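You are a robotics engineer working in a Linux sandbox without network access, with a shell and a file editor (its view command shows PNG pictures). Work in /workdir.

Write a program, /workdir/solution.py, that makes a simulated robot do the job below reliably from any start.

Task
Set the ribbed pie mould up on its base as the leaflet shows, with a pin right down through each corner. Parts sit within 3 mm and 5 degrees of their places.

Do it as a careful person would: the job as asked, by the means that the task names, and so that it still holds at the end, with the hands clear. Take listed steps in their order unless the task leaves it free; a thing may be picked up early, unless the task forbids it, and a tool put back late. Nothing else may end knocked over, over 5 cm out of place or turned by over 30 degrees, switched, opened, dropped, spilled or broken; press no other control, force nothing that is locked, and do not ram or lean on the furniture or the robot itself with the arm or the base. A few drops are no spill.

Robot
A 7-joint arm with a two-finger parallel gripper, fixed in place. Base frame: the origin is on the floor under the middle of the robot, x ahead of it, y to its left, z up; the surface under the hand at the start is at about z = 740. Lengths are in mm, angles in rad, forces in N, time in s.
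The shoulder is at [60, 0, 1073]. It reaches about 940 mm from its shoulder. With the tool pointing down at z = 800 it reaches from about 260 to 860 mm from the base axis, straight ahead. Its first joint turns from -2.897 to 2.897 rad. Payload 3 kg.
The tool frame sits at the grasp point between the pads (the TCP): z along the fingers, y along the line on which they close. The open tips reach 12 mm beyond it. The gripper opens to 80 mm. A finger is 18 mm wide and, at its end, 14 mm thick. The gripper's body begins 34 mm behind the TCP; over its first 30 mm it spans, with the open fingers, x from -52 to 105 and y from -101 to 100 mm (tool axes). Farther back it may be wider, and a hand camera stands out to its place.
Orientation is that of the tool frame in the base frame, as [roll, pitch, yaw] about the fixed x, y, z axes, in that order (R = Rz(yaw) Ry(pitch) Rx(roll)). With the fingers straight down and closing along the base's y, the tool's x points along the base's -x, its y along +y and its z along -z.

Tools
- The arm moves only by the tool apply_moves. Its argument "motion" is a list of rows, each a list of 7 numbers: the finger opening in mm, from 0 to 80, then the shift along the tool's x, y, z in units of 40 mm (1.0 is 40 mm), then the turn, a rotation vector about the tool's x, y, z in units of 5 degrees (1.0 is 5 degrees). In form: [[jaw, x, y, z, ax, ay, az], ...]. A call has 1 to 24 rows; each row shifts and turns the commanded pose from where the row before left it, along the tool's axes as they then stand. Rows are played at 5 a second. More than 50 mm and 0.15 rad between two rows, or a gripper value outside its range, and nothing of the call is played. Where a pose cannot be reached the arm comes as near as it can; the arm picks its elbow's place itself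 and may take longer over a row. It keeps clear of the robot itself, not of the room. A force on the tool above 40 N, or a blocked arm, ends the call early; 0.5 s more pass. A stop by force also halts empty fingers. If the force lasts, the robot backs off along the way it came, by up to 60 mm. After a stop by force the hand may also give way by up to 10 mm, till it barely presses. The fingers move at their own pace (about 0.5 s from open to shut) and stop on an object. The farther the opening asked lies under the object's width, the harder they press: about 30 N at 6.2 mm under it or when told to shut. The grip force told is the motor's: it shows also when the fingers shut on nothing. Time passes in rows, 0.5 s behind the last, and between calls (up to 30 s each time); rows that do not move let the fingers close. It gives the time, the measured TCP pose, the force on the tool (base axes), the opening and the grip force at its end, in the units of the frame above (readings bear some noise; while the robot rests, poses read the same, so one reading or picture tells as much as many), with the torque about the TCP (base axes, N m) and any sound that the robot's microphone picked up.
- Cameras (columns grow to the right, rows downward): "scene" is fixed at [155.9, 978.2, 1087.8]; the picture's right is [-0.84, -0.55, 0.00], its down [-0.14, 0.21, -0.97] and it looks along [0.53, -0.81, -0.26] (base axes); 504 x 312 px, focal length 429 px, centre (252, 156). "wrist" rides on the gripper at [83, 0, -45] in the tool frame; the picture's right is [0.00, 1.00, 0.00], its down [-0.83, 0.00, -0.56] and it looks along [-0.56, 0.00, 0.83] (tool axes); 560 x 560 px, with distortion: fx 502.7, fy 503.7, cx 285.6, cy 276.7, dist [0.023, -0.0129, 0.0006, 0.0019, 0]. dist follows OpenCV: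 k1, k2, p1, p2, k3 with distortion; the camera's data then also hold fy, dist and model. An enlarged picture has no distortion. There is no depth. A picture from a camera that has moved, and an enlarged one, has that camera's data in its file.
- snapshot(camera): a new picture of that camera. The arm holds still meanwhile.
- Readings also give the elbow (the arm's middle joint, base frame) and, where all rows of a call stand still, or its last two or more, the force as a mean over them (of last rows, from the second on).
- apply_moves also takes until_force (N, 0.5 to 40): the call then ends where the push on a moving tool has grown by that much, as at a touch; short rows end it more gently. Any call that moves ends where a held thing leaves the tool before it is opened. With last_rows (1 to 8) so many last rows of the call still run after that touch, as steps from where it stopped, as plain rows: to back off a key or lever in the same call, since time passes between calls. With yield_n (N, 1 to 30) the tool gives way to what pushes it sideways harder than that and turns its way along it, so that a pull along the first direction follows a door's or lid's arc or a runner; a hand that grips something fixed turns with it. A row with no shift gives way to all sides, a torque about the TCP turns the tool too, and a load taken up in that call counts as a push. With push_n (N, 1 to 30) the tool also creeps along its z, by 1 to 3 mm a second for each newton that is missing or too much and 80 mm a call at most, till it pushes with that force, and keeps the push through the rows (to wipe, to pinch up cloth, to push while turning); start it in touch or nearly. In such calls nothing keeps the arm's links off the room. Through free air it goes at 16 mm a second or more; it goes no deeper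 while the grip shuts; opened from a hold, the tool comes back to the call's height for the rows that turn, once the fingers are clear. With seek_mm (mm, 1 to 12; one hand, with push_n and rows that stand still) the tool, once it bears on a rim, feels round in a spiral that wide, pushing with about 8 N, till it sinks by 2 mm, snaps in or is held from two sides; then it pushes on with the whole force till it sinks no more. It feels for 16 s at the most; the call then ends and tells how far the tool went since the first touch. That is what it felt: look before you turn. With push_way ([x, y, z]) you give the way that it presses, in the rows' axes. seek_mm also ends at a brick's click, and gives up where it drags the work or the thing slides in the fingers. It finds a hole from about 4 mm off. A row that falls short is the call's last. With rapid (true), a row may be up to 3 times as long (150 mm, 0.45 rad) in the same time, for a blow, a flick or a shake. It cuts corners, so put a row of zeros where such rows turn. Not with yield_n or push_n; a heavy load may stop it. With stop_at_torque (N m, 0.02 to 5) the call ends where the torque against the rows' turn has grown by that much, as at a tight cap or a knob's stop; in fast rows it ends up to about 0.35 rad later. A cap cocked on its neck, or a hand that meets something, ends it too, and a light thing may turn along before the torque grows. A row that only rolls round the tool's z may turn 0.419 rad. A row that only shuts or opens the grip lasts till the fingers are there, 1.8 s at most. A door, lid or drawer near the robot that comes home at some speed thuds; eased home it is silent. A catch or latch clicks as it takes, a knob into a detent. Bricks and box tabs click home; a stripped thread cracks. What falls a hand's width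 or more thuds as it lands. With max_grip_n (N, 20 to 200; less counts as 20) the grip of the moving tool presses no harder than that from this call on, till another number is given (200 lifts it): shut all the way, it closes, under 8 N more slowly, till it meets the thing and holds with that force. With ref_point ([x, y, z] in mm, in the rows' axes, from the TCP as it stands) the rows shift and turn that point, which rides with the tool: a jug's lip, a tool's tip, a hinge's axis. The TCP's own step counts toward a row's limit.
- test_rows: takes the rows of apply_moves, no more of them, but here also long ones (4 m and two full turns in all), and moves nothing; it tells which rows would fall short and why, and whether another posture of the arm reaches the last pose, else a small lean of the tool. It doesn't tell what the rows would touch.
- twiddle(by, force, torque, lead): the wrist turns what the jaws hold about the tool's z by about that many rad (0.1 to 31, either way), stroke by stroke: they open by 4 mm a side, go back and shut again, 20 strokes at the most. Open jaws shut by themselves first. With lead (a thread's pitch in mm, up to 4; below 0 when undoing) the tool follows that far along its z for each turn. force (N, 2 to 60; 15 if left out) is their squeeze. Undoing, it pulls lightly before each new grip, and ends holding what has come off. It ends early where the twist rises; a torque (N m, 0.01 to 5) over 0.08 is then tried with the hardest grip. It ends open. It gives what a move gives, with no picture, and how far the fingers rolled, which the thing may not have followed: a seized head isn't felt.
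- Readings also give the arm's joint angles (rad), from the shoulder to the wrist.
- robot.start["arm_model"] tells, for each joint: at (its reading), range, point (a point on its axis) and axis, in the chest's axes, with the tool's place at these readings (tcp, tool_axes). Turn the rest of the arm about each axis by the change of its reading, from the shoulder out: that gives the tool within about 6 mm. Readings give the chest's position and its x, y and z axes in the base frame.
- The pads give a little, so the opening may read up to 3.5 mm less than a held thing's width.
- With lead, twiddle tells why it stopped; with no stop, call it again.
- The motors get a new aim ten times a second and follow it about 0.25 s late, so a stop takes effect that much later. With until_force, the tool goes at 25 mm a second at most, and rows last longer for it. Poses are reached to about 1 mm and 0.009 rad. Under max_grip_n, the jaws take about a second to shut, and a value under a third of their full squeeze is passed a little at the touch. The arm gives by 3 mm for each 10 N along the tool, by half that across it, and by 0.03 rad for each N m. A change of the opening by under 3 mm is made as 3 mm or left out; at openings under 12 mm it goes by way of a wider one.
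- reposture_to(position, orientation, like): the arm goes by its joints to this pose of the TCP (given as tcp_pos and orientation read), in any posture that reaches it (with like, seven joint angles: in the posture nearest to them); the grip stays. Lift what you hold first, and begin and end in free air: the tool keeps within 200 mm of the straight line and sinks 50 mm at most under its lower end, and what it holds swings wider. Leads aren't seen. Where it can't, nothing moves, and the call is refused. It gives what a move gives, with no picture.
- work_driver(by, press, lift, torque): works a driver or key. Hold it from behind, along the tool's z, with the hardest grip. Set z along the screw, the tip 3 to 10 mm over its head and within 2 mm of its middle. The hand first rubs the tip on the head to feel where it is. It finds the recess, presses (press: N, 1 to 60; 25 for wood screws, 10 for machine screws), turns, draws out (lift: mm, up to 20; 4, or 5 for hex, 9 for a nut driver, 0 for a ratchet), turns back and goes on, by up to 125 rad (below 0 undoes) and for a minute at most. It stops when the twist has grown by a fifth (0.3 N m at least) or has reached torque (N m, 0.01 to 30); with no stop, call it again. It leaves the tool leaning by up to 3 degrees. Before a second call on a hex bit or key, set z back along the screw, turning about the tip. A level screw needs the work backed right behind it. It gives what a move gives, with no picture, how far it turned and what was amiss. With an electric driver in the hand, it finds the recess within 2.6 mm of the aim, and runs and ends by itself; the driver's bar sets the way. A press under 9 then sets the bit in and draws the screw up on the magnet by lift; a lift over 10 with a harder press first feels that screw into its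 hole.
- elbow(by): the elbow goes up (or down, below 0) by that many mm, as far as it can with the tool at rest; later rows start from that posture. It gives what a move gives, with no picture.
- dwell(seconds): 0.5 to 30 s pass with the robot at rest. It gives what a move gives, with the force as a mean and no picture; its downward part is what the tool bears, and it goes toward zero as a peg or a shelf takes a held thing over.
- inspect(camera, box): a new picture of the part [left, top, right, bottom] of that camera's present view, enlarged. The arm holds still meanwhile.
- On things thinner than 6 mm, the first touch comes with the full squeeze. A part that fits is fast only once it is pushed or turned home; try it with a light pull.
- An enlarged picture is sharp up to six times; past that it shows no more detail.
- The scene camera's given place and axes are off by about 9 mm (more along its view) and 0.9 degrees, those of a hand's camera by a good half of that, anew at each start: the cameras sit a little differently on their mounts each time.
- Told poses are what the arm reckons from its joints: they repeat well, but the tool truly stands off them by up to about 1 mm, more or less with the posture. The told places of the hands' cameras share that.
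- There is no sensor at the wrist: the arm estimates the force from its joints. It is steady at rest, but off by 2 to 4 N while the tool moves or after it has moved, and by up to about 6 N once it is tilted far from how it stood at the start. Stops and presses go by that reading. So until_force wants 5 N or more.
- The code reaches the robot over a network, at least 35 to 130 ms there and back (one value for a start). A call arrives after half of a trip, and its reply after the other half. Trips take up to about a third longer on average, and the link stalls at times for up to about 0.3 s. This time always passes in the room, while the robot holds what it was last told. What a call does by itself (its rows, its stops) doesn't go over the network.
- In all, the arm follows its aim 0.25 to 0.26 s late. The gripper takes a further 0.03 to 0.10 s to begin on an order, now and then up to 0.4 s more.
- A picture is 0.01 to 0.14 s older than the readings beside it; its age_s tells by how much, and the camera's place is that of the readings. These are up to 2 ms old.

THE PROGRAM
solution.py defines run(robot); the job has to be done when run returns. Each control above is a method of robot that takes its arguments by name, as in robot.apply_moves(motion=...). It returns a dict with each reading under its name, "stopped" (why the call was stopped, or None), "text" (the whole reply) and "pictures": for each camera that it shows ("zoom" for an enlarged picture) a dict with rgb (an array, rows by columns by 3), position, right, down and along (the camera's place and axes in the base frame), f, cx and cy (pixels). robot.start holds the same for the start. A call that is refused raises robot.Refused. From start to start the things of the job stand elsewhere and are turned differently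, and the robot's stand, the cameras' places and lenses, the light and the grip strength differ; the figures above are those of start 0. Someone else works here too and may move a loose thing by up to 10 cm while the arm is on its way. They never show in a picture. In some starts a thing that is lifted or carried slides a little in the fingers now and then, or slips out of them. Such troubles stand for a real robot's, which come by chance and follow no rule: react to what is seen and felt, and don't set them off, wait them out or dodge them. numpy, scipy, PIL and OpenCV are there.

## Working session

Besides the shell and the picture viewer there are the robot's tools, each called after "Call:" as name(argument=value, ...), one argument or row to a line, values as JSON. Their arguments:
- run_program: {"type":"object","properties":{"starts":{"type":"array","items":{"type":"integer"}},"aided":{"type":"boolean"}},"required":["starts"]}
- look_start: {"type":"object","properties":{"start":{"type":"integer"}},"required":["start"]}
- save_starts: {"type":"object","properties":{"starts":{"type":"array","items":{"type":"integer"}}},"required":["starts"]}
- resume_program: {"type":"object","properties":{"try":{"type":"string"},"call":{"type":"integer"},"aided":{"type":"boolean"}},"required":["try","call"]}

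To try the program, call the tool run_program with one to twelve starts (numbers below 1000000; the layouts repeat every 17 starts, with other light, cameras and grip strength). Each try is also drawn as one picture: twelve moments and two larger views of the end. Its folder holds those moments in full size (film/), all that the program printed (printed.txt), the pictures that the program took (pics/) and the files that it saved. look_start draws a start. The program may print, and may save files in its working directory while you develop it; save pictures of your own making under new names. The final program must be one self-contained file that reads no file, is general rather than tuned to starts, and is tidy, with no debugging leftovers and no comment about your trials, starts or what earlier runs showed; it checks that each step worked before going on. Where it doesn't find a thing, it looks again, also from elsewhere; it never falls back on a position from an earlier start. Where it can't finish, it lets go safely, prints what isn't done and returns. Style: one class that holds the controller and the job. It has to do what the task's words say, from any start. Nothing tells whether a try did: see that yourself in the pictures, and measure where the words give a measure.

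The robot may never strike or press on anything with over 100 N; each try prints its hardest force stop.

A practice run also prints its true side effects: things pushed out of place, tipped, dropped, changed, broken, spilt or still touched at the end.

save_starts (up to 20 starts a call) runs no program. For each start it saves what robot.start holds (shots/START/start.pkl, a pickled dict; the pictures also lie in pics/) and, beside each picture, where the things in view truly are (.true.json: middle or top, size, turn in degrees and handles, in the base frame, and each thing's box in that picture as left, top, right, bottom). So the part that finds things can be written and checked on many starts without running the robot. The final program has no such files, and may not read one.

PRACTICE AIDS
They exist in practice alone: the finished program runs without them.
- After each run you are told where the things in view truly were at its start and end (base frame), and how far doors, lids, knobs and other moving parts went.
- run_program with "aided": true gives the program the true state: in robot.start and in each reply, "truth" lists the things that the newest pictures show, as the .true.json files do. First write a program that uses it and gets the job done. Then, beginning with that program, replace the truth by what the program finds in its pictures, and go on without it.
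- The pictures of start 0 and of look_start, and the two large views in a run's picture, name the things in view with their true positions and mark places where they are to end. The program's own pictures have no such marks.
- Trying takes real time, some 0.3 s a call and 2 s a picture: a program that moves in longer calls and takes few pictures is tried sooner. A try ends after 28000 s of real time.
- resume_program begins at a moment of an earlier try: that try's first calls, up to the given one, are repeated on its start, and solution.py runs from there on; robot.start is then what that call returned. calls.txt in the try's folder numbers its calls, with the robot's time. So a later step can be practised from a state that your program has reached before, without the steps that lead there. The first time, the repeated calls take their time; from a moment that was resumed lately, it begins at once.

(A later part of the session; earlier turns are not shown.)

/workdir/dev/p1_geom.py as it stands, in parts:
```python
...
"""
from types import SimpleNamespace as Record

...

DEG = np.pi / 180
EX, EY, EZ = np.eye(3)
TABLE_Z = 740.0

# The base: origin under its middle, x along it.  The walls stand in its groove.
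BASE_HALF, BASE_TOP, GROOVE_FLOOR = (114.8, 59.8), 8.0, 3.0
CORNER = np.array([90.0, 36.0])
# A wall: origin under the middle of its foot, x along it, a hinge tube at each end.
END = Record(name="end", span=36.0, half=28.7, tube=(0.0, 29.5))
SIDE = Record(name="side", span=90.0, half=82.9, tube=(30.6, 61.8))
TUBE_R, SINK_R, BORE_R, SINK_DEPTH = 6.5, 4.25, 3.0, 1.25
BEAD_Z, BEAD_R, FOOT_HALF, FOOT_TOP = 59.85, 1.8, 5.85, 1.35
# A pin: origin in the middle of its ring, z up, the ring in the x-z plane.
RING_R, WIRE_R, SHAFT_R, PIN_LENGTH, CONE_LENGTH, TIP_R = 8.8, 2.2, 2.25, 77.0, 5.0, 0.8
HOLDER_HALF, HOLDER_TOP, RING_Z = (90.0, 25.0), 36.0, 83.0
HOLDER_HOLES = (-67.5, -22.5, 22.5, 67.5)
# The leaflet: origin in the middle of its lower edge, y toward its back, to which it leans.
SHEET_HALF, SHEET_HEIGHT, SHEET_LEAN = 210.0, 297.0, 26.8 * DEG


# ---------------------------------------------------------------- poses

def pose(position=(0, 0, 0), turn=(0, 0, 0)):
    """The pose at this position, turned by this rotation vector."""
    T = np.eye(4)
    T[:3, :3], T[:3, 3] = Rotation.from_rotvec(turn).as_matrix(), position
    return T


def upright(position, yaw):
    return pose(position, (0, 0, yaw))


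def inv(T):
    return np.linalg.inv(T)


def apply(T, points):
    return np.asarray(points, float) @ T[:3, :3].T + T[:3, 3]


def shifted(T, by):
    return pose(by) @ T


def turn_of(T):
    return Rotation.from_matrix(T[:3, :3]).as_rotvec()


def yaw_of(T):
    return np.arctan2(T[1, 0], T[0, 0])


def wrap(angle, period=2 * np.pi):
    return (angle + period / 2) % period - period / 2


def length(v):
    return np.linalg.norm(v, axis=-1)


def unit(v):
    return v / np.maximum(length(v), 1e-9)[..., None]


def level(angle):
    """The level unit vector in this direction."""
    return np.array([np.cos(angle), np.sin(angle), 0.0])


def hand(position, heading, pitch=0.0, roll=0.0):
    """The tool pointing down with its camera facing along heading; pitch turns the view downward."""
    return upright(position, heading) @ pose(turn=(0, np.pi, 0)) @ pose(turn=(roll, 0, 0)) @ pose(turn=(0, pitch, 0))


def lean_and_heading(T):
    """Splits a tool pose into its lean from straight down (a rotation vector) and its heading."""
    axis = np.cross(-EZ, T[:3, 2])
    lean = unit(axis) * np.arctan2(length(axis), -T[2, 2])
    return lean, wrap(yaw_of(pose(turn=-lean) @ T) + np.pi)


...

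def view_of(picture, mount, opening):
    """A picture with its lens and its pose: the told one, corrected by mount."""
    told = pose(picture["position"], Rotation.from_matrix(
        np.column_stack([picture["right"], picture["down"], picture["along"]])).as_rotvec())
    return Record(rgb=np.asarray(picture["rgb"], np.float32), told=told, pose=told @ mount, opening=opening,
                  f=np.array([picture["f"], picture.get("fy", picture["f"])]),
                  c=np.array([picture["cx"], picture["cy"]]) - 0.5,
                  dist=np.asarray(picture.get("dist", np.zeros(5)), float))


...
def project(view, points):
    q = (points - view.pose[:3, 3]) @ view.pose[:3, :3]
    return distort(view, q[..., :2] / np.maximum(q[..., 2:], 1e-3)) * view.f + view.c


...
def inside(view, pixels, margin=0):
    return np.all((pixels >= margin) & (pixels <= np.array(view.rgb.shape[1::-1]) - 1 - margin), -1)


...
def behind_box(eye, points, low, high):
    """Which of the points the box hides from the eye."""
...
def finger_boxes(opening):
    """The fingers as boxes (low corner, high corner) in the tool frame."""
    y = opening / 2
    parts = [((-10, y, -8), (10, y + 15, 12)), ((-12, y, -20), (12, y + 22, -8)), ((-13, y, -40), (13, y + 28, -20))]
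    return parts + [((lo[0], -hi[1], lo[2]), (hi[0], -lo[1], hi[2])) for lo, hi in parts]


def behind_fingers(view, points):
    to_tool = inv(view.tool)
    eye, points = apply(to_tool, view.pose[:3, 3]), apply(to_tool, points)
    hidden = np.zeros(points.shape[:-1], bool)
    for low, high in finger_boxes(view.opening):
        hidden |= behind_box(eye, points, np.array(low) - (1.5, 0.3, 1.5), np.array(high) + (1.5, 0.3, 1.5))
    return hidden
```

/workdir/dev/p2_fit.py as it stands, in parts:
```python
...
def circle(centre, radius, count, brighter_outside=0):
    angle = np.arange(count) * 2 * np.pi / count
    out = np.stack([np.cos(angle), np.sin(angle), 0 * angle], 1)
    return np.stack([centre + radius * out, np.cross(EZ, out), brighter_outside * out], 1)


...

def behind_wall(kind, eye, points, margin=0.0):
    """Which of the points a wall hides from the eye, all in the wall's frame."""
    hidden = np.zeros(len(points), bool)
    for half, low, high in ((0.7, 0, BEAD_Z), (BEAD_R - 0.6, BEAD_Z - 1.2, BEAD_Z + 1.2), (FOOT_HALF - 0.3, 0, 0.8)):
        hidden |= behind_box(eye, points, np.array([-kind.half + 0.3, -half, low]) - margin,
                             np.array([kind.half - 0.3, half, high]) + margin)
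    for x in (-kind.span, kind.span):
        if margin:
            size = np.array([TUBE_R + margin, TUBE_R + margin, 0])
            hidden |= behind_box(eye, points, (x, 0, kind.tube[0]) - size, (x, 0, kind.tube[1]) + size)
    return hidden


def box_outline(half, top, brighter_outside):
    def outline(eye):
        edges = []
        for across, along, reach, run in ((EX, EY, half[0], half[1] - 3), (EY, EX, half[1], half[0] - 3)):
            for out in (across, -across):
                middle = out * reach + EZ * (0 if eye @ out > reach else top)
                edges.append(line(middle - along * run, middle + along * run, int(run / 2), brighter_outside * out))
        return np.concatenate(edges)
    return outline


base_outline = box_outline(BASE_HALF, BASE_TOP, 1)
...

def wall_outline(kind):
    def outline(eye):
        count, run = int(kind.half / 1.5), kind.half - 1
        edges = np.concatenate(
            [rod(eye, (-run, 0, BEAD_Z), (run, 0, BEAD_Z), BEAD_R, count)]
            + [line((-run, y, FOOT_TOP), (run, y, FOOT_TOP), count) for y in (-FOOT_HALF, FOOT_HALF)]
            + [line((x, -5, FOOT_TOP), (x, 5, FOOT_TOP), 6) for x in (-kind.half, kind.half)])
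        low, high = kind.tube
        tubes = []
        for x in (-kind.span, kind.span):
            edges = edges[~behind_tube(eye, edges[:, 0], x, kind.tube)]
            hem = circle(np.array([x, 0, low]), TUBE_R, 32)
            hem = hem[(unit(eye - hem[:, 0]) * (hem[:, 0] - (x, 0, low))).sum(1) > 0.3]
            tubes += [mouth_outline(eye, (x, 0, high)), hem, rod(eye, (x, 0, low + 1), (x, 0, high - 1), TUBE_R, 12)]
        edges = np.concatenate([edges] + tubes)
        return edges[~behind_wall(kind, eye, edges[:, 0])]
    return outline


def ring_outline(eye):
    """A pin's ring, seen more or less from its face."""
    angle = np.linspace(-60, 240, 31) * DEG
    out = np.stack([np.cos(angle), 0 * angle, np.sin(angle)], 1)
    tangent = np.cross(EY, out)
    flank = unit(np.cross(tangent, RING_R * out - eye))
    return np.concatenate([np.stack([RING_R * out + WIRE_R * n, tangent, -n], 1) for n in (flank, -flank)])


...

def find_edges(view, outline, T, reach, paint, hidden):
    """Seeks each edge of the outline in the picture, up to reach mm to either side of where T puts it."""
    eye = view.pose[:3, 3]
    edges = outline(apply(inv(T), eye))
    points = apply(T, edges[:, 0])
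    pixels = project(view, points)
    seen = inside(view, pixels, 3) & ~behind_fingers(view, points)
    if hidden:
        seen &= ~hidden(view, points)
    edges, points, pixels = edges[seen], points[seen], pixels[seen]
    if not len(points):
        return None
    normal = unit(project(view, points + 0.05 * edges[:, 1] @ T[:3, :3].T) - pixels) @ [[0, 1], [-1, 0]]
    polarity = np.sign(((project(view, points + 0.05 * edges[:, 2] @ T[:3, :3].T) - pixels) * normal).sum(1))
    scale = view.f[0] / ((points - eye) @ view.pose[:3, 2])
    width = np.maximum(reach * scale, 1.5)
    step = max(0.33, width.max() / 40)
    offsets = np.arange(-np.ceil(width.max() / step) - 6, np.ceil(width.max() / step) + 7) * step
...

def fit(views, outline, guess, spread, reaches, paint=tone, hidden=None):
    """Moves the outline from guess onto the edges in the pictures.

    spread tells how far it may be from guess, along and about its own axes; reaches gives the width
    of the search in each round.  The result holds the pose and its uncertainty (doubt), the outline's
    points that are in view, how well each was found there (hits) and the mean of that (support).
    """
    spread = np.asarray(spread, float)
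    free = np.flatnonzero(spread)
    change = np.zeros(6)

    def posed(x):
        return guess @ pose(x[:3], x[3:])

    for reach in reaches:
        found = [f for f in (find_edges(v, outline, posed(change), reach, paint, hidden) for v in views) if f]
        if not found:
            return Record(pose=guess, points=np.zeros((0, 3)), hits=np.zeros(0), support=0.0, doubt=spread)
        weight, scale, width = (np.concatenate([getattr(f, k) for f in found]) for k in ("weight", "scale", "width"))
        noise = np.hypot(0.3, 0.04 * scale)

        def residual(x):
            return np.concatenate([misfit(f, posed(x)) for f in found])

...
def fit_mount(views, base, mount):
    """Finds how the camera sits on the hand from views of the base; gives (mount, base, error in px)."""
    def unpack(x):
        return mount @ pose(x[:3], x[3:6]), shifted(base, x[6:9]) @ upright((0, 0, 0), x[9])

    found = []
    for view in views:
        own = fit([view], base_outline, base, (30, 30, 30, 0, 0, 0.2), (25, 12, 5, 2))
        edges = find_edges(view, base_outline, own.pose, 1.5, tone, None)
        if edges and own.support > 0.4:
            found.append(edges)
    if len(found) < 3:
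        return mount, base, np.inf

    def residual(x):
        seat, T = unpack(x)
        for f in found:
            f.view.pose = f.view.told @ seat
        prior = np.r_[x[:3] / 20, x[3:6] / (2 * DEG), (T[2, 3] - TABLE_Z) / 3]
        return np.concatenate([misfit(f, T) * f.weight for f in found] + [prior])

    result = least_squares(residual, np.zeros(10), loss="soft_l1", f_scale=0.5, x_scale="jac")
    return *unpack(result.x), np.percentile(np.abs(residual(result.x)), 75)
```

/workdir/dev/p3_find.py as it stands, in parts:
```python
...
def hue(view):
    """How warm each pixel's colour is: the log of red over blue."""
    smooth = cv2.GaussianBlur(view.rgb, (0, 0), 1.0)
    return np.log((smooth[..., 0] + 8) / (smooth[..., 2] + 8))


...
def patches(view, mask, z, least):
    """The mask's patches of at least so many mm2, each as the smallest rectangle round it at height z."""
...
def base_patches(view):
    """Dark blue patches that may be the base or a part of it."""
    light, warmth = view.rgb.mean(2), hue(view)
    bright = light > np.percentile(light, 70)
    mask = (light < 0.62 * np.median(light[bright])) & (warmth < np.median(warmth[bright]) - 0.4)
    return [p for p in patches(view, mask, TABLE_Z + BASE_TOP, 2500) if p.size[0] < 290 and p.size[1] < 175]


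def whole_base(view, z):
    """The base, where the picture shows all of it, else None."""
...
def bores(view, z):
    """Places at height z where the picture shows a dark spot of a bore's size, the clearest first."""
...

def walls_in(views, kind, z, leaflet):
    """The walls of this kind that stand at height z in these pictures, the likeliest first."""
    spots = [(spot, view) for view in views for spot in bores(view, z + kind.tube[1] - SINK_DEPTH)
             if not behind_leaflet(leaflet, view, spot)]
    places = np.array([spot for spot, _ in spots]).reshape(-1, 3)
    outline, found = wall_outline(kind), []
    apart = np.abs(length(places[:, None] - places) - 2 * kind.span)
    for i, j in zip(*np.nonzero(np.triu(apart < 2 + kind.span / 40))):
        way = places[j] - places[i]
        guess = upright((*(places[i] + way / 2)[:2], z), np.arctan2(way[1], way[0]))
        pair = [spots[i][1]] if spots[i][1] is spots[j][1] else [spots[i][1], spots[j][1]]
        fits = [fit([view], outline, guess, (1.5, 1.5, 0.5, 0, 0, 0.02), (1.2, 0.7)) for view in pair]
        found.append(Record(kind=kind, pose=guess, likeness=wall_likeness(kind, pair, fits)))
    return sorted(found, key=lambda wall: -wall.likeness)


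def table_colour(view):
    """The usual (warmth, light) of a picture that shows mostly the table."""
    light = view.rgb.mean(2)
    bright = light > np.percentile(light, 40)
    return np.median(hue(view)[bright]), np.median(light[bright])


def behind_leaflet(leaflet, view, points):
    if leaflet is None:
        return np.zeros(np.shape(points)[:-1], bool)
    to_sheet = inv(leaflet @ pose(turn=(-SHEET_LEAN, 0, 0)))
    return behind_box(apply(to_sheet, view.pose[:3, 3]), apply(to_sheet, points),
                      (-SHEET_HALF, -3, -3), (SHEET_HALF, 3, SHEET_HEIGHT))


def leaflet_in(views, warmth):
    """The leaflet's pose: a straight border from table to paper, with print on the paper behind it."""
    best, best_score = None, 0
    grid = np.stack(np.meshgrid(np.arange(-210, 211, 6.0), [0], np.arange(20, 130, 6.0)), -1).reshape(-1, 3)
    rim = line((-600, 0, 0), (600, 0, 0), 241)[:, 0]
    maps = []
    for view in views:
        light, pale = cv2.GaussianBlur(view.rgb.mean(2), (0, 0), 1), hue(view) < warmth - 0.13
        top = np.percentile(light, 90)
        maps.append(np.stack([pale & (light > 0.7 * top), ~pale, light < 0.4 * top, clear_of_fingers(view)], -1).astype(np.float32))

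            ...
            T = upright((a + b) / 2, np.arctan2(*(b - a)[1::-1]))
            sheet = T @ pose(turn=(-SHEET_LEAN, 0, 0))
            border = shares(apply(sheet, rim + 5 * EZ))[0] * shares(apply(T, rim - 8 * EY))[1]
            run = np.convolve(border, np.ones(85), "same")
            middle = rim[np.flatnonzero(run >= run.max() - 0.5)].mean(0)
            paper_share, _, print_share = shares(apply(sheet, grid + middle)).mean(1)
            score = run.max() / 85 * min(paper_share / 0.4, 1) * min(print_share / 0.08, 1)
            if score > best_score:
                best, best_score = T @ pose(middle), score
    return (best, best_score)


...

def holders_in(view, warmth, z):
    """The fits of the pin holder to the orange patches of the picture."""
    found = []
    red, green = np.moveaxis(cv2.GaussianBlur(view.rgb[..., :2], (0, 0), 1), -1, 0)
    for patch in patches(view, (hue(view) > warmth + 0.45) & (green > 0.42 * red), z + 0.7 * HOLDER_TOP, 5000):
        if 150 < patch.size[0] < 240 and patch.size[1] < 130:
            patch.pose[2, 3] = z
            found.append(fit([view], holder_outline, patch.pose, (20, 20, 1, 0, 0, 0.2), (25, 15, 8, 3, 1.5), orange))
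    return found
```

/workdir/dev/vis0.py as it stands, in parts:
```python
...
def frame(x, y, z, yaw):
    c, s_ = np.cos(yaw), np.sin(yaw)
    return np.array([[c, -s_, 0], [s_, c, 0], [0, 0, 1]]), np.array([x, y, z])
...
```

```bash
cd /workdir; python - <<'E'
s=open('dev/p1_geom.py').read()
a=s.index('DEG = np.pi'); b=s.index('# ---------------------------------------------------------------- poses')
new='''DEG = np.pi / 180
EX, EY, EZ = np.eye(3)
TABLE_Z = 740.0
SHOULDER = np.array([60.0, 0.0, 1073.0])
HAND_BOXES = [((-52, -101, -64), (105, 101, -34)), ((-70, -105, -230), (125, 105, -64))]

# The base: origin under its middle, x along it.  The walls stand in its groove.
BASE_HALF, BASE_TOP, GROOVE_FLOOR = (114.8, 59.8), 8.0, 3.0
CORNER_X, CORNER_Y = 90.0, 36.0
# A wall: origin under the middle of its foot, x along it, a hinge tube at each end.
TUBE_R, SINK_R, BORE_R, SINK_DEPTH = 6.5, 4.25, 3.0, 1.25
WALL_TOP, BEAD_Z, BEAD_R, FOOT_HALF, FOOT_TOP = 61.8, 59.85, 1.8, 5.85, 1.35
# A pin: origin in the middle of its ring, z up, the ring in the x-z plane.
RING_R, WIRE_R, SHAFT_R, PIN_LENGTH, CONE_LENGTH, TIP_R = 8.8, 2.2, 2.4, 77.0, 5.0, 0.8
# The pin holder: origin under its middle, x along its row of holes.
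HOLDER_HALF, HOLDER_TOP, HOLDER_HOLES, RING_Z = (90.0, 25.0), 36.0, (-67.5, -22.5, 22.5, 67.5), 83.0
# The leaflet: origin in the middle of its lower edge, z up the leaning sheet, y toward its back.
SHEET_HALF, SHEET_HEIGHT, SHEET_LEAN = 210.0, 297.0, 26.8 * DEG


def box(half_x, half_y, bottom, top, x=0.0):
    return np.array([x - half_x, -half_y, bottom]), np.array([x + half_x, half_y, top])


def wall_kind(name, span, half, tube, offsets):
    """span is the distance of the tubes from the middle, half that of the plate's ends, tube their heights."""
    boxes = [box(half, BEAD_R, 0, WALL_TOP), box(half, FOOT_HALF, 0, FOOT_TOP)]
    return Record(name=name, span=span, half=half, tube=tube, offsets=offsets, thickness=2 * BEAD_R,
                  heights=(50, 56, 62), pitches=(0, 6, 12, 18), rolls=(0, 5, 10, 15, 20, 26),
                  boxes=boxes + [box(TUBE_R, TUBE_R, *tube, x) for x in (-span, span)])


# offsets and heights are the places on a part, pitches and rolls the leans (degrees), at which it can be gripped.
END = wall_kind("end", CORNER_Y, 28.7, (0.0, 29.5), (0, 10, -10))
SIDE = wall_kind("side", CORNER_X, 82.9, (30.6, WALL_TOP), (30, 20, 40, 50))
PIN = Record(name="pin", offsets=(0, 3, -3), heights=(3,), pitches=(0, 6, 12, 18), rolls=(0, 3, 6), thickness=2 * WIRE_R,
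             boxes=[box(RING_R + WIRE_R, WIRE_R, -11, 11), box(SHAFT_R, SHAFT_R, -PIN_LENGTH, -11)])
HOLDER = Record(name="pin holder", boxes=[box(*HOLDER_HALF, 0, HOLDER_TOP)])
LEAFLET = Record(name="leaflet", boxes=[box(SHEET_HALF, 1, 0, SHEET_HEIGHT)])


'''
s=s[:a]+new+s[b:]
s=s.replace('''def view_of(picture, mount, opening):
    """A picture with its lens and its pose: the told one, corrected by mount."""''','''def view_of(picture, mount, tool, opening):
    """A picture with its lens and its pose (the told one, corrected by mount), and the hand as it stood."""''')
s=s.replace("pose=told @ mount, opening=opening,","pose=told @ mount, tool=tool, opening=opening,")
s+='''

def behind_things(things, view, points):
    """Which of the points these things hide in the view."""
    hidden = np.zeros(points.shape[:-1], bool)
    for thing in things:
        eye, local = apply(inv(thing.pose), view.pose[:3, 3]), apply(inv(thing.pose), points)
        for low, high in thing.kind.boxes:
            hidden |= behind_box(eye, local, low - 0.7, high + 0.7)
    return hidden
'''
open('dev/p1_geom.py','w').write(s)

s=open('dev/p2_fit.py').read()
a=s.index('def behind_wall'); b=s.index('def box_outline')
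s=s[:a]+'''def behind_plate(kind, eye, points):
    """Which of a wall's own points its plate, bead and foot hide from the eye."""
    cores = (0.7, 0, BEAD_Z), (BEAD_R - 0.6, BEAD_Z - 1.2, BEAD_Z + 1.2), (FOOT_HALF - 0.3, 0, 0.8)
    return np.any([behind_box(eye, points, *box(kind.half - 0.3, *core)) for core in cores], 0)


'''+s[b:]
s=s.replace("def wall_outline(kind):\n","def wall_outline(kind, sunk=0.0):\n    \"\"\"A wall's edges, without those in its lowest sunk mm.\"\"\"\n")
s=s.replace("return edges[~behind_wall(kind, eye, edges[:, 0])]","return edges[~behind_plate(kind, eye, edges[:, 0]) & (edges[:, 0, 2] >= sunk)]")
s=s.replace('''def ring_outline(eye):''','''def mould_outline(parts):
    """The base with the walls among these parts, whose poses are given in its frame."""
    def outline(eye):
        view = Record(pose=pose(eye))
        edges = base_outline(eye)
        pieces = [edges[~behind_things(parts, view, edges[:, 0])]]
        for part in parts:
            if part.kind is not PIN:
                edges = wall_outline(part.kind, BASE_TOP)(apply(inv(part.pose), eye)) @ part.pose[:3, :3].T
                edges[:, 0] += part.pose[:3, 3]
                pieces.append(edges[~behind_things([p for p in parts if p is not part], view, edges[:, 0])])
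        return np.concatenate(pieces)
    return outline


def ring_outline(eye):''')
s=s.replace('''    seen = inside(view, pixels, 3) & ~behind_fingers(view, points)
    if hidden:
        seen &= ~hidden(view, points)
''','''    seen = inside(view, pixels, 3) & ~behind_fingers(view, points) & ~behind_things(others, view, points)
''')
s=s.replace("reach, paint, hidden):","reach, paint=tone, others=()):").replace("paint=tone, hidden=None):","paint=tone, others=()):").replace("reach, paint, hidden) for","reach, paint, others) for").replace("own.pose, 1.5, tone, None)","own.pose, 1.5)")
s=s.replace('''    of the search in each round.  The result''','''    of the search in each round; others are things that may hide it.  The result''')
open('dev/p2_fit.py','w').write(s)

s=open('dev/p3_find.py').read()
a=s.index('def behind_leaflet'); b=s.index('def leaflet_in')
s=s[:a]+s[b:]
s=s.replace("def walls_in(views, kind, z, leaflet):","def walls_in(views, kind, z, others):").replace('''    spots = [(spot, view) for view in views for spot in bores(view, z + kind.tube[1] - SINK_DEPTH)
             if not behind_leaflet(leaflet, view, spot)]''','''    spots = [(spot, view) for view in views for spot in bores(view, z + kind.tube[1] - SINK_DEPTH)
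             if not behind_things(others, view, spot)]''')
s=s.replace('''    return sorted(found, key=lambda wall: -wall.likeness)
''','''    walls = []
    for wall in sorted(found, key=lambda wall: -wall.likeness):
        if wall.likeness > 0.48 and all(length(wall.pose[:3, 3] - other.pose[:3, 3]) > 18 for other in walls):
            walls.append(wall)
    return walls
''')
s=s.replace("best, best_score = None, 0","best, best_score = None, 0.5").replace("best, best_score = T @ pose(middle), score","best, best_score = Record(kind=LEAFLET, pose=sheet @ pose(middle)), score").replace("return (best, best_score)","return best")
s=s.replace('"""The leaflet\'s pose: a straight','"""The leaflet, or None: a straight')
a=s.index('def holders_in')
s=s[:a]+'''def holder_in(views, warmth, z):
    """The pin holder, or None: an orange block of the right size."""
    found = []
    for view in views:
        red, green = np.moveaxis(cv2.GaussianBlur(view.rgb[..., :2], (0, 0), 1), -1, 0)
        for patch in patches(view, (hue(view) > warmth + 0.45) & (green > 0.42 * red), z + 0.7 * HOLDER_TOP, 5000):
            if 150 < patch.size[0] < 240 and patch.size[1] < 130:
                patch.pose[2, 3] = z
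                found.append(fit([view], holder_outline, patch.pose, (20, 20, 1, 0, 0, 0.2), (25, 15, 8, 3, 1.5), orange))
    found = [f for f in found if f.support > 0.5]
    return Record(kind=HOLDER, pose=max(found, key=lambda f: f.hits.sum()).pose) if found else None


def pins_in(view, holder):
    """The pins that stand in the holder, each with its lean along the row of holes."""
    pins = []
    for x in HOLDER_HOLES:
        ring = fit([view], ring_outline, holder.pose @ pose((x, 0, RING_Z)), (3, 2, 0.5, 0, 0, 0.1), (4, 2, 1), orange)
        if ring.support > 0.4:
            aside = apply(inv(holder.pose), ring.pose[:3, 3])[0] - x
            lean = aside / (RING_Z - 0.6 * HOLDER_TOP)
            pins.append(Record(kind=PIN, pose=holder.pose @ pose((x + aside, 0, RING_Z), (0, lean, 0))))
    return pins
'''
open('dev/p3_find.py','w').write(s)
E
cat > dev/p4_plan.py <<'E'


# ---------------------------------------------------------------- reach, room and paths

def azimuth(point):
    return np.arctan2(point[1] - SHOULDER[1], point[0] - SHOULDER[0])


def polar(T):
    """A tool pose as [azimuth, radius, height, heading from the azimuth, lean], all seen from the shoulder."""
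    lean, heading = lean_and_heading(T)
    around = azimuth(T[:3, 3])
    return np.r_[around, length((T[:3, 3] - SHOULDER)[:2]), T[2, 3], 45 * DEG + wrap(heading - around - 45 * DEG), lean]


def from_polar(q):
    T = pose(turn=q[4:]) @ hand((0, 0, 0), q[0] + q[3])
    T[:3, 3] = SHOULDER[0] + q[1] * np.cos(q[0]), SHOULDER[1] + q[1] * np.sin(q[0]), q[2]
    return T


def spare_reach(T):
    """About how many mm the tool is from the nearest limit of the arm's stretch or of the wrist's roll."""
    way = T[:3, 3] - 207 * T[:3, 2] - SHOULDER
    along = way @ T[:3, 2]
    stretch = np.hypot(along, length(way - along * T[:3, 2]) - 88)
    return min(715 - stretch, stretch - 235, 2 * (160 - abs(polar(T)[3] / DEG - 45)))


def cloud(things):
    """Points all over these things."""
    points = [np.zeros((1, 3))]
    for thing in things:
        for low, high in thing.kind.boxes:
            axes = [np.linspace(a, b, 2 + int((b - a) / 10)) for a, b in zip(low, high)]
            points.append(apply(thing.pose, np.stack(np.meshgrid(*axes), -1).reshape(-1, 3)))
    return np.concatenate(points)


def gap(T, boxes, points):
    """The least distance of the points from boxes that are given in the frame T."""
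    local = apply(inv(T), points)
    return min(length(np.maximum(np.maximum(low - local, local - high), 0)).min() for low, high in boxes)


def strain(T, opening, points, room=14.0):
    """0 for a pose with reach and room to spare; it grows as they dwindle, to infinity."""
    reach = spare_reach(T)
    free = gap(T, HAND_BOXES + finger_boxes(opening), points) if reach > 0 else 0
    return np.inf if free < 2 else 8 * (max(0, 1 - reach / 20) ** 2 + max(0, 1 - free / room) ** 2)


def straight(start, goal, step):
    """Poses on the straight line from start to goal, at most step mm apart."""
    change = inv(start) @ goal
    count = int(np.ceil(max(length(change[:3, 3]) / step, length(turn_of(change)) / 0.08, 1e-6)))
    return [start @ pose(change[:3, 3] * s, turn_of(change) * s) for s in np.arange(1, count + 1) / count]


def arched(start, goal, rise, pull):
    """Poses from start to goal; the hand crosses over rise mm above the higher one and pull mm nearer to the robot."""
    first, last = polar(start), polar(goal)
    stations = np.array([first, first, last, last])
    stations[1:3, 2] = max(first[2], last[2]) + rise
    farthest = max(max(first[1], last[1]) - pull, 400)
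    stations[1:3, 1] = np.minimum(stations[1:3, 1], farthest)
    poses = []
    for a, b in zip(stations, stations[1:]):
        d = b - a
        way = length(np.array([d[0] * max(a[1], b[1]), d[1], d[2]]))
        count = int(np.ceil(max(way / 42, (abs(d[0] + d[3]) + length(d[4:])) / 0.14)))
        poses += [from_polar(a + d * k / count) for k in range(1, count + 1)]
    return poses or [goal]


def grips(kind):
    """The ways to grip a part, the best first: its cost, the hand's pose on the part, and the part's in the hand."""
    ways = []
    for (i, offset), (j, height), pitch, roll in product(
            enumerate(kind.offsets), enumerate(kind.heights),
            sorted({s * p for p in kind.pitches for s in (1, -1)}), sorted({s * r for r in kind.rolls for s in (1, -1)})):
        place = (-offset, 0, height)
        cost = 0.3 * i + 0.8 * j + abs(pitch) / 6 + abs(roll) / kind.rolls[1] * 0.6
        ways.append((cost, hand(place, 0, pitch * DEG, roll * DEG), inv(hand(place, 0, pitch * DEG))))
    return sorted(ways, key=lambda way: way[0])
E
sed -i 's/^from types import SimpleNamespace as Record/from itertools import product\nfrom types import SimpleNamespace as Record/' dev/p1_geom.py
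cat > dev/p5_job.py <<'E'


# ---------------------------------------------------------------- the job

HALF_TURN = upright((0, 0, 0), np.pi)
GRASP_OPENING, RELEASE_OPENING = 24.0, 16.0


class MouldJob:
    """The controller and the job.  A step that goes wrong raises RuntimeError and is then tried again."""

    def __init__(self, robot):
        self.robot = robot
        self.note(robot.start)
        self.jaw = 80.0
        self.mount = np.eye(4)
        self.camera = inv(self.tool) @ self.view(robot.start).pose
        self.base = self.leaflet = self.holder = self.held = self.warmth = None
        self.table = TABLE_Z
        self.loose = []
        # A slot's place is where its part belongs, its pose where that was seen (None while empty), on the base.
        self.slots = [Record(kind=kind, place=upright(at, yaw), pose=None) for kind, at, yaw in (
            [(END, (x, 0, GROOVE_FLOOR), np.pi / 2) for x in (-CORNER_X, CORNER_X)]
            + [(SIDE, (0, y, GROOVE_FLOOR), 0) for y in (-CORNER_Y, CORNER_Y)]
            + [(PIN, (x, y, GROOVE_FLOOR + PIN_LENGTH), 0) for x in (-CORNER_X, CORNER_X) for y in (-CORNER_Y, CORNER_Y)])]

    # ------------------------------------------------------------ moving

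    def note(self, reply):
        self.tool = pose(reply["tcp_pos"], Rotation.from_euler("xyz", reply["orientation"]).as_rotvec())
        self.opening = reply["opening"]

    def play(self, poses, **options):
        """Takes the tool through these poses; tells whether something stopped it."""
        steps = [inv(a) @ b for a, b in zip([self.tool] + poses, poses)]
        rows = [[self.jaw] + np.r_[step[:3, 3] / 40, turn_of(step) / (5 * DEG)].tolist() for step in steps]
        for first in range(0, len(rows), 24):
            reply = self.robot.apply_moves(motion=rows[first:first + 24], **options)
            self.note(reply)
            if self.held and self.opening < 1.0:
                name, self.held = self.held.kind.name, None
                raise RuntimeError(f"the {name} slipped out of the fingers")
            if reply["stopped"]:
                return True
        return False

    def glide(self, goal, step=25.0, **options):
        return self.play(straight(self.tool, goal, step), **options)

    def jaws(self, opening):
        self.jaw = opening
        self.play([self.tool] * 3)

    def travel(self, goal):
        """Goes to goal by the lowest path that keeps the hand and its load off everything known."""
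        points = cloud(self.things())

        def room(T):
            free = gap(T, HAND_BOXES + finger_boxes(max(self.jaw, self.opening)), points)
            return min(free, gap(T @ self.held.pose, self.held.kind.boxes, points)) if self.held else free

        wanted = min(20, room(self.tool) - 2, room(goal) - 2)
        best, best_margin = None, -np.inf
        for rise, pull in sorted(product((0, 40, 90, 160), (0, 60, 130, 220)), key=sum):
            poses = arched(self.tool, goal, rise, pull)
            margin = min(min(room(T) - wanted, spare_reach(T) - min(0, spare_reach(self.tool))) for T in poses)
            if margin > best_margin:
                best, best_margin = poses, margin
            if margin >= 0:
                break
        if self.play(best):
            raise RuntimeError("the hand was stopped on its way")
        if length(self.tool[:3, 3] - goal[:3, 3]) > 2.5:
            self.glide(goal)

    def settle(self, goal, points, tolerance=0.25, shake=2.0):
        """Corrects the pose until these points of the tool frame are where goal puts them.

        The joints stick, so each correction comes down from a little aside.
        """
        for _ in range(6):
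            error = apply(self.tool, points) - apply(goal, points)
            if length(error * (1, 1, 0.4)).max() < tolerance:
                return
            self.play([shifted(goal, (shake, shake, 4)) @ upright((0, 0, 0), 0.01 * shake), shifted(goal, 3 * EZ), goal])

    # ------------------------------------------------------------ looking

    def view(self, reply):
        return view_of(reply["pictures"]["wrist"], self.mount, self.tool, self.opening)

    def look(self):
        return self.view(self.robot.snapshot(camera="wrist"))

    def fitted(self):
        return [slot for slot in self.slots if slot.pose is not None]

    def things(self, but=None):
        """All that is known to stand on the table or the base."""
        on_base = [Record(kind=slot.kind, pose=self.base @ slot.pose) for slot in self.fitted() if slot is not but]
        return on_base + [thing for thing in self.loose + [self.holder, self.leaflet] if thing and thing is not but]

    def load(self):
        return [Record(kind=self.held.kind, pose=self.tool @ self.held.pose)] if self.held else []

    def aimed(self, point, distance, heading, pitch):
        """The tool pose from which the camera looks at the point."""
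        T = hand((0, 0, 0), heading, pitch * DEG)
        return shifted(T, point - apply(T @ self.camera, distance * EZ))

    def look_at(self, point, distance, headings, pitches):
        """Takes a picture of the point from the first of these directions that is open."""
        points = cloud(self.things())
        poses = [self.aimed(point, distance + more, heading, pitch)
                 for more in (0, 40, 90) for heading in headings for pitch in pitches]
        self.travel(min(poses, key=lambda T: strain(T, self.jaw, points, 30)))
        return self.look()

    def look_down_at(self, point):
        return self.look_at(point, 340, [azimuth(point)], (14, 7, 0, -7))

    def look_across(self, T, height, distance, pitches):
        """Takes a picture of an oblong thing from one of its long sides."""
        middle = T[:3, 3] + height * EZ
        headings = sorted((yaw_of(T) + turn for turn in (np.pi / 2, -np.pi / 2)),
                          key=lambda heading: abs(wrap(heading - azimuth(middle))))
        return self.look_at(middle, distance, headings, pitches)

    def sweep(self, middle, stagger=0.0):
        """Yields pictures from high up, on a near and a far arc about this azimuth."""
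        near = [(turn, 400, 12) for turn in (52, 18, -18, -52)]
        far = [(turn, 650, 5) for turn in (-44, -22, 0, 22, 44)]
        for turn, radius, pitch in near + far:
            heading = middle + (turn + stagger) * DEG
            self.travel(hand(SHOULDER + radius * level(heading), heading, pitch * DEG))
            yield self.look()

    def find_base(self):
        """Seeks the empty base until a picture shows all of it."""
        start = azimuth(self.tool[:3, 3])
        for view in chain([self.look()], *(self.sweep(start + turn * DEG) for turn in (-20, 40, -80))):
            for patch in base_patches(view)[:2]:
                for _ in range(3):
                    if not 250 < length((patch.pose[:3, 3] - SHOULDER)[:2]) < 950:
                        break
                    close = self.look_at(patch.pose[:3, 3], 410, [azimuth(patch.pose[:3, 3])], (8, 0))
                    self.base = whole_base(close, self.table)
                    if self.base is not None:
                        self.warmth = table_colour(close)[0]
                        return
                    patch = (base_patches(close) or [patch])[0]
        raise RuntimeError("the base was not found")

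    def calibrate(self):
        """Finds how the camera sits on the hand, from pictures that show the base in different places."""
        for _ in range(3):
            self.find_base()
            middle, around = self.base[:3, 3], azimuth(self.base[:3, 3])
            views = []
            for turn, pitch, distance, aside in ((0, 0, 410, 90), (-70, 8, 390, 0), (0, 26, 350, -80),
                                                 (0, 12, 380, 90), (70, 8, 390, -80), (130, 22, 380, 0)):
                heading = around + turn * DEG
                self.travel(self.aimed(middle + aside * level(heading + np.pi / 2), distance, heading, pitch))
                views.append(self.look())
            mount, base, error = fit_mount(views, self.base, self.mount)
            if error < 1.0:
                self.mount, self.base, self.table = mount, base, base[2, 3]
                self.camera = inv(views[0].tool) @ views[0].told @ mount
                return
        raise RuntimeError("the camera's pictures of the base don't agree")

    def note_walls(self, views):
        """Adds the standing walls in these pictures to the loose things, in place of those thought to be there."""
        screens = [thing for thing in (self.leaflet, self.holder) if thing]
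        on_base = [self.base @ slot.pose for slot in self.fitted()]
        for kind in (END, SIDE):
            walls = [wall for wall in walls_in(views, kind, self.table, screens)
                     if all(length(wall.pose[:2, 3] - T[:2, 3]) > 25 for T in on_base)]
            known = [thing for thing in self.loose if thing.kind is kind
                     and all(length(thing.pose[:3, 3] - wall.pose[:3, 3]) > 18 for wall in walls)]
            self.loose = [thing for thing in self.loose if thing.kind is not kind] + (walls + known)[:len(self.empty(kind))]

    def empty(self, kind):
        return [slot for slot in self.slots if slot.kind is kind and slot.pose is None]

    def survey(self):
        """Looks the table over for the leaflet, the pin holder and the walls that are still needed."""
        self.jaw = 80.0
        self.loose = [thing for thing in self.loose if thing.kind is PIN]
        for stagger in (0, 12, -30, 32):
            views = list(self.sweep(azimuth(self.base[:3, 3]), stagger))
            self.leaflet = leaflet_in(views, self.warmth) or self.leaflet
            self.note_holder(holder_in(views, self.warmth, self.table))
            self.note_walls(views)
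            if self.holder and all(len(self.empty(kind)) == len(self.at_hand(kind)) for kind in (END, SIDE)):
                return

    def at_hand(self, kind):
        return [thing for thing in self.loose if thing.kind is kind]

    def note_holder(self, holder, view=None):
        """Takes the holder's new place over, with the pins that the view shows, or else with a pin in every hole."""
        if holder:
            self.holder = holder
            pins = pins_in(view, holder) if view else [
                Record(kind=PIN, pose=holder.pose @ pose((x, 0, RING_Z))) for x in HOLDER_HOLES]
            self.loose = [thing for thing in self.loose if thing.kind is not PIN] + pins

    def track_base(self, view, reaches=(6, 3, 1.5, 0.8, 0.5)):
        """Measures the base with what stands on it; tells whether it is still about where it was."""
        others = [thing for thing in self.loose + [self.holder, self.leaflet] if thing] + self.load()
        found = fit([view], mould_outline(self.fitted()), self.base, (4, 4, 1, 0, 0, 0.03), reaches, others=others)
        if found.support > 0.4:
            self.base = found.pose
        return found.support > 0.4

    def refind_base(self):
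        """Seeks the base from above, round where it was."""
        middle = self.base[:3, 3]
        for aside in (70, -70, 0):
            view = self.look_down_at(middle + aside * level(azimuth(middle) + np.pi / 2))
            old = self.base
            for patch in base_patches(view):
                yaw = yaw_of(old) + wrap(yaw_of(patch.pose) - yaw_of(old), np.pi)
                rough = upright((*patch.pose[:2, 3], self.table), yaw)
                self.base = fit([view], base_outline, rough, (20, 20, 1, 0, 0, 0.2), (25, 12, 6, 3)).pose
                if self.track_base(view):
                    return
            self.base = old
        raise RuntimeError("the base is no longer where it was")

    # ------------------------------------------------------------ picking a part up

    def best_slot(self, kind, held, points):
        """The empty slot, and the way round, that is the easiest with a part held so: (strain, slot, turn)."""
        options = [(sum(strain(self.base @ shifted(slot.place, above * EZ) @ turn @ inv(held), RELEASE_OPENING, points)
                        for above in (0, 80)), slot, turn)
                   for slot in self.empty(kind) for turn in (np.eye(4), HALF_TURN)]
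        return min(options, key=lambda option: option[0])

    def plan_grip(self, kind):
        """Chooses a loose part of this kind and a grip with which it can be both taken and put in."""
        best, least = None, np.inf
        clouds = [(part, cloud(self.things(but=part)), cloud([part])) for part in self.at_hand(kind)]
        for cost, grip, held in grips(kind):
            if cost >= least:
                break
            if kind is not PIN:
                mouth = apply(inv(self.camera) @ held, (-kind.span, 0, kind.tube[1]))
                if mouth[2] < 30 or not -0.36 < mouth[1] / mouth[2] < 0.2:
                    continue
            for (part, points, own), turn in product(clouds, (np.eye(4), HALF_TURN)):
                T = part.pose @ turn @ grip
                total = cost + sum(strain(self.backed_off(T, held, by), GRASP_OPENING, points) for by in (0, 45, 90))
                if total < least and gap(T, HAND_BOXES, own) > 5:
                    total += self.best_slot(kind, held, points)[0]
                    if total < least:
                        best, least = Record(part=part, turn=turn, grip=grip, held=held), total
        if best is None:
            raise RuntimeError(f"no {kind.name} is within reach")
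        return best

    @staticmethod
    def backed_off(T, held, by):
        """The tool pose T, moved up along the part that it holds."""
        return shifted(T, by * (T @ held)[:3, 2])

    def remeasure(self, part):
        """Measures a loose part from close by; tells whether it is still there."""
        view = self.look()
        if part.kind is PIN:
            found = fit([view], holder_outline, self.holder.pose, (3, 3, 1, 0, 0, 0.02), (5, 2.5, 1.2), orange)
            change = found.pose @ inv(self.holder.pose)
            moved = [self.holder] + self.at_hand(PIN)
        else:
            found = fit([view], wall_outline(part.kind), part.pose, (2, 2, 1.5, 0, 0, 0.02), (3, 1.5, 0.8, 0.4),
                        others=self.things(but=part))
            change, moved = found.pose @ inv(part.pose), [part]
        if found.support > 0.35:
            for thing in moved:
                thing.pose = change @ thing.pose
        return found.support > 0.35

    def review(self, kind):
        """Looks at the parts of this kind once more, and over the whole table where they have gone."""
        self.jaw = 80.0
        for _ in range(2):
            if kind is PIN and self.holder:
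                view = self.look_across(self.holder.pose, 60, 290, (0, -6, 6))
                holder = holder_in([view], self.warmth, self.table)
                self.note_holder(holder, view)
                self.note_walls([view])
                if holder and self.at_hand(PIN):
                    return
            elif self.at_hand(kind):
                part = self.plan_grip(kind).part
                view = self.look_down_at(part.pose[:3, 3] + 40 * EZ)
                self.note_holder(holder_in([view], self.warmth, self.table))
                self.note_walls([view])
                if not any(thing is part for thing in self.loose):
                    return
            self.survey()
        raise RuntimeError(f"no standing {kind.name} was found")

    def pick(self, kind):
        self.review(kind)
        plan = self.plan_grip(kind)
        part = plan.part
        self.jaw = GRASP_OPENING
        self.travel(self.backed_off(part.pose @ plan.turn @ plan.grip, plan.held, 90))
        for height in (30, 0):
            if not self.remeasure(part) or self.glide(
                    self.backed_off(part.pose @ plan.turn @ plan.grip, plan.held, height), 12, until_force=10):
                raise RuntimeError(f"the {kind.name} is not where it was")
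        if not self.remeasure(part):
            raise RuntimeError(f"the {kind.name} is not where it was")
        self.settle(part.pose @ plan.turn @ plan.grip, np.zeros((1, 3)), 0.6, 0)
        on_part = inv(part.pose @ plan.turn) @ self.tool
        held = plan.held @ pose((plan.grip - on_part)[:3, 3] * (1, 0, 1))
        self.jaws(0.0)
        if abs(self.opening - kind.thickness) > 1.8:
            raise RuntimeError(f"the fingers did not close on the {kind.name}")
        self.held = Record(kind=kind, pose=held, origin=part.pose @ plan.turn)
        self.loose = [thing for thing in self.loose if thing is not part]
        self.glide(self.backed_off(self.tool, held, 35), 10)
        self.glide(self.backed_off(self.tool, held, 70 if kind is PIN else 50))

    # ------------------------------------------------------------ putting it in

    def measure(self):
        """Measures the held part and the mould in one picture."""
        view = self.look()
        kind, guess = self.held.kind, self.tool @ self.held.pose
        if kind is PIN:
            found = fit([view], shaft_outline, guess, (0.5, 1.5, 0.7, 0.02, 0.02, 0), (5, 2.5, 1.2, 0.6), orange)
        else:
            found = fit([view], wall_outline(kind), guess, (1.5, 1.5, 1, 0.01, 0.004, 0.015), (3, 1.5, 0.7, 0.4, 0.25))
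        if found.support > 0.3:
            self.held.pose = inv(self.tool) @ found.pose
        return view if self.track_base(view) else None

    def hover(self, above, aside=0.0):
        """Brings the held part over a slot; gives the slot and the way round."""
        for _ in range(3):
            _, slot, turn = self.best_slot(self.held.kind, self.held.pose, cloud(self.things()))
            self.travel(self.holding_at(slot.place @ turn, above, aside))
            if self.measure():
                return slot, turn
            self.refind_base()
        raise RuntimeError("the base can't be made out")

    def holding_at(self, place, above, aside=0.0):
        """The tool pose that has the held part above this place on the base, and aside of it, outward."""
        outward = unit(place[:3, 3] * (1, 1, 0))
        return self.base @ shifted(place, above * EZ + aside * outward) @ inv(self.held.pose)

    def height_over(self, place):
        return (inv(self.base) @ self.tool @ self.held.pose)[2, 3] - place[2, 3]

    def release(self):
        held, self.held = self.held.pose, None
        self.glide(self.backed_off(self.tool, held, 1.0))
        self.jaws(RELEASE_OPENING)
        self.glide(self.backed_off(self.tool, held, 30), 10)
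        self.glide(self.backed_off(self.tool, held, 50))

    def put_wall(self):
        """Stands the held wall in the groove.  A side comes in from outside, between the tubes of the ends."""
        kind = self.held.kind
        aside = 14.0 if kind is SIDE else 0.0
        slot, turn = self.hover(80, aside)
        place = shifted(slot.place, 0.25 * unit(slot.place[:3, 3] * (1, 1, 0))) @ turn
        if kind is SIDE:
            place[0, 3] = np.mean([apply(end.pose, (x, 0, 20))[0] for end in self.slots[:2] for x in (-END.span, END.span)
                                   if apply(end.pose, (x, 0, 0))[1] * place[1, 3] > 0])
        clear = BASE_TOP - GROOVE_FLOOR + 3
        for _ in range(4):
            self.glide(self.holding_at(place, clear + 4, aside), 12, until_force=10)
            if not self.measure():
                break
            feet = apply(self.held.pose, [(-kind.span, 0, 0), (kind.span, 0, 0)])
            self.settle(self.holding_at(place, clear, aside), feet)
            if aside:
                self.glide(self.holding_at(place, clear), 2, until_force=8)
                self.settle(self.holding_at(place, clear), feet, 0.4, 0)
            self.glide(shifted(self.tool, -(self.height_over(place) + 5) * EZ), 1, until_force=6)
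            if self.height_over(place) < 1.5:
                slot.pose = place
                self.release()
                return slot
            self.glide(self.holding_at(place, clear + 2), 4)
        raise RuntimeError(f"the {kind.name} did not go into the groove")

    def put_pin(self):
        """Pushes the held pin down through a corner."""
        slot, turn = self.hover(WALL_TOP + 40)
        place = slot.place @ turn
        for _ in range(4):
            self.glide(self.holding_at(place, WALL_TOP + 13), 12)
            view = self.measure()
            if not view:
                break
            corner = self.base @ pose((*place[:2, 3], GROOVE_FLOOR + WALL_TOP))
            mouth = fit([view], mouth_outline, corner, (1.5, 1.5, 0.3, 0, 0, 0), (2.5, 1.2, 0.6, 0.3), others=self.load())
            if mouth.support > 0.35:
                place[:2, 3] = apply(inv(self.base), mouth.pose[:3, 3])[:2]
            self.settle(self.holding_at(place, WALL_TOP + 5), apply(self.held.pose, [(0, 0, -PIN_LENGTH)]), 0.4)
            if not self.glide(shifted(self.tool, -(self.height_over(place) - 5) * EZ), 3, until_force=10):
                self.glide(shifted(self.tool, -(self.height_over(place) + 5) * EZ), 1, until_force=7)
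            if self.height_over(place) < 2:
                slot.pose = place
                self.release()
                return slot
            self.glide(shifted(self.tool, (WALL_TOP + 8 - self.height_over(place)) * EZ), 8)
        raise RuntimeError("the pin did not go down through the corner")

    def check(self, slot):
        """Looks whether the part just put in sits in its place."""
        self.jaw = 80.0
        view = self.look_across(self.base, 30, 290, (0, 8) if slot.kind is PIN else (14, 6, 0))
        place, slot.pose = slot.pose, None
        self.track_base(view)
        if slot.kind is PIN:
            found = fit([view], ring_outline, self.base @ place, (2, 0.5, 3, 0, 0, 0.1), (5, 2.5, 1.2, 0.6), orange)
        else:
            found = fit([view], wall_outline(slot.kind, BASE_TOP), self.base @ place, (1.5, 1.5, 2, 0.005, 0.02, 0.02),
                        (3, 1.5, 0.8, 0.4), others=self.things())
        slot.pose = inv(self.base) @ found.pose

    def run(self):
        self.calibrate()
        self.survey()
        for kind in (END, SIDE, PIN):
            while self.empty(kind):
                self.pick(kind)
                self.check(self.put_pin() if kind is PIN else self.put_wall())


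def run(robot):
    MouldJob(robot).run()
E
sed -i 's/^from itertools import product/from itertools import chain, product/' dev/p1_geom.py
cat > dev/p9_dev.py <<'E'


# ---- development trace
import os, pickle, time, traceback, sys
_fit = fit
_state = Record(job=None, n=0, log=[])
def _r(x, k=2): return np.round(np.asarray(x, float), k).tolist()
def _say(*a):
    with open('trace.txt', 'a') as f: print(*a, file=f)
def fit(views, outline, guess, spread, reaches, paint=tone, others=()):
    f = _fit(views, outline, guess, spread, reaches, paint, others)
    who = sys._getframe(1).f_code.co_name
    if who not in ('walls_in', 'fit_mount', 'holder_in', '<listcomp>'):
        D = inv(guess) @ f.pose; v = views[0]
        _say(f'   fit {who} v{getattr(v, "n", "?")} {outline.__qualname__.split(".")[0]} sup {f.support:.2f} n {len(f.hits)} d', _r(D[:3, 3]), _r(turn_of(D) / DEG), 'doubt', _r(f.doubt[:3]))
        if hasattr(v, 'n'):
            if not hasattr(v, 'drawn'): v.drawn = v.rgb.astype(np.uint8).copy()
            for p, h in zip(project(v, apply(f.pose, f.points)), f.hits):
                if np.abs(p).max() < 2000: cv2.circle(v.drawn, tuple(np.int32(p * 16)), 14, (0, 255, 0) if h > 0.4 else (255, 0, 255), -1, cv2.LINE_AA, 4)
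            cv2.imwrite(f'fit_{v.n:03d}.jpg', v.drawn[..., ::-1])
    return f
class _Proxy:
    def __init__(s, robot): s.r = robot; s.start = robot.start; s.Refused = robot.Refused; s.calls = 0
    def __getattr__(s, name):
        def call(**k):
            d = getattr(s.r, name)(**k); s.calls += 1
            if name == 'apply_moves':
                fr = sys._getframe(1); names = []
                while fr and len(names) < 6:
                    if fr.f_code.co_name not in ('play', 'call', 'wrapped'): names.append(fr.f_code.co_name)
                    fr = fr.f_back
                _say(f'  #{s.calls} t{d["time_s"]} {"<".join(names[:2])} rows {len(k["motion"])}', d['tcp_pos'], 'F', d['ft_force'], 'op', d['opening'], ('STOP ' + str(d['stopped'])) if d['stopped'] else '',
                     ' | '.join(l for l in d['text'].splitlines() if any(w in l.lower() for w in ('sound', 'heard', 'short', 'thud', 'click'))))
            elif d.get('truth'): _state.truth = d['truth']
            return d
        return call
def _wrap(name):
    orig = getattr(MouldJob, name)
    def wrapped(self, *a, **k):
        _say(f'> {name}', *[getattr(x, 'name', getattr(getattr(x, 'kind', None), 'name', '')) for x in a])
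        try: r = orig(self, *a, **k)
        except RuntimeError as e: _say(f'! {name}: {e}'); raise
        if name == 'calibrate': _say('  mount', _r(self.mount[:3, 3]), _r(turn_of(self.mount) / DEG), 'base', _r(self.base[:3, 3]), _r(yaw_of(self.base) / DEG))
        if name in ('survey', 'review'): _say('  loose', [(t.kind.name, _r(t.pose[:3, 3], 0)) for t in self.loose], 'leaflet', self.leaflet is not None)
        if name == 'plan_grip': _say('  grip', _r(r.part.pose[:3, 3], 0), _r(r.grip[:3, 3]), 'lean', _r(lean_and_heading(r.grip)[0] / DEG, 0), 'reach', _r(spare_reach(r.part.pose @ r.turn @ r.grip)))
        if name == 'check':
            s = a[0]
            if s.pose is not None: _say('  seat', _r((s.pose - s.place)[:3, 3]), _r(wrap(yaw_of(s.pose) - yaw_of(s.place), np.pi) / DEG), 'tilt', _r(s.pose[:2, 2] / DEG))
        return r
    setattr(MouldJob, name, wrapped)
for _n in ('calibrate', 'survey', 'review', 'plan_grip', 'pick', 'put_wall', 'put_pin', 'check', 'release', 'refind_base'): _wrap(_n)
_look, _settle, _height = MouldJob.look, MouldJob.settle, MouldJob.height_over
def look(self):
    v = _look(self); _state.n += 1; v.n = _state.n
    with open('views.pkl', 'ab') as f:
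        pickle.dump(dict(n=v.n, call=self.robot.calls, told=v.told, pose=v.pose, tool=v.tool, opening=v.opening, f=v.f, c=v.c, dist=v.dist, png=cv2.imencode('.png', v.rgb.astype(np.uint8))[1],
                         base=self.base, held=self.held and (self.held.kind.name, self.held.pose), slots=[s.pose for s in self.slots], truth=getattr(_state, 'truth', None),
                         things=[(t.kind.name, t.pose) for t in self.loose + [self.holder, self.leaflet] if t]), f)
    _say(f'  look v{v.n} #{self.robot.calls}'); return v
def settle(self, goal, points, *a):
    _settle(self, goal, points, *a); _say('   settled', _r(apply(self.tool, points) - apply(goal, points)))
def height_over(self, place):
    h = _height(self, place); _say('   height', _r(h), 'xy', _r((inv(self.base) @ self.tool @ self.held.pose - place)[:2, 3])); return h
MouldJob.look, MouldJob.settle, MouldJob.height_over = look, settle, height_over
def run(robot):
    t0 = time.process_time()
    try: MouldJob(_Proxy(robot)).run()
    except Exception as e: _say(traceback.format_exc()); print('EXC', repr(e))
    _say('cpu', round(time.process_time() - t0))
E
cat > build.sh <<'E'
#!/bin/sh
cd /workdir; cat dev/p1_geom.py dev/p2_fit.py dev/p3_find.py dev/p4_plan.py dev/p5_job.py > dev/clean.py
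if [ "$1" = final ]; then cp dev/clean.py solution.py; else cat dev/clean.py dev/p9_dev.py > solution.py; fi
python -c "import ast;ast.parse(open('/workdir/solution.py').read())" && wc -l solution.py
E
chmod +x build.sh; ./build.sh; python -c "
import runpy;g=runpy.run_path('solution.py');print(len(g['grips'](g['SIDE'])))"; python -m pyflakes dev/clean.py
```

```text
1216 solution.py
924
python3.13: No module named pyflakes
```

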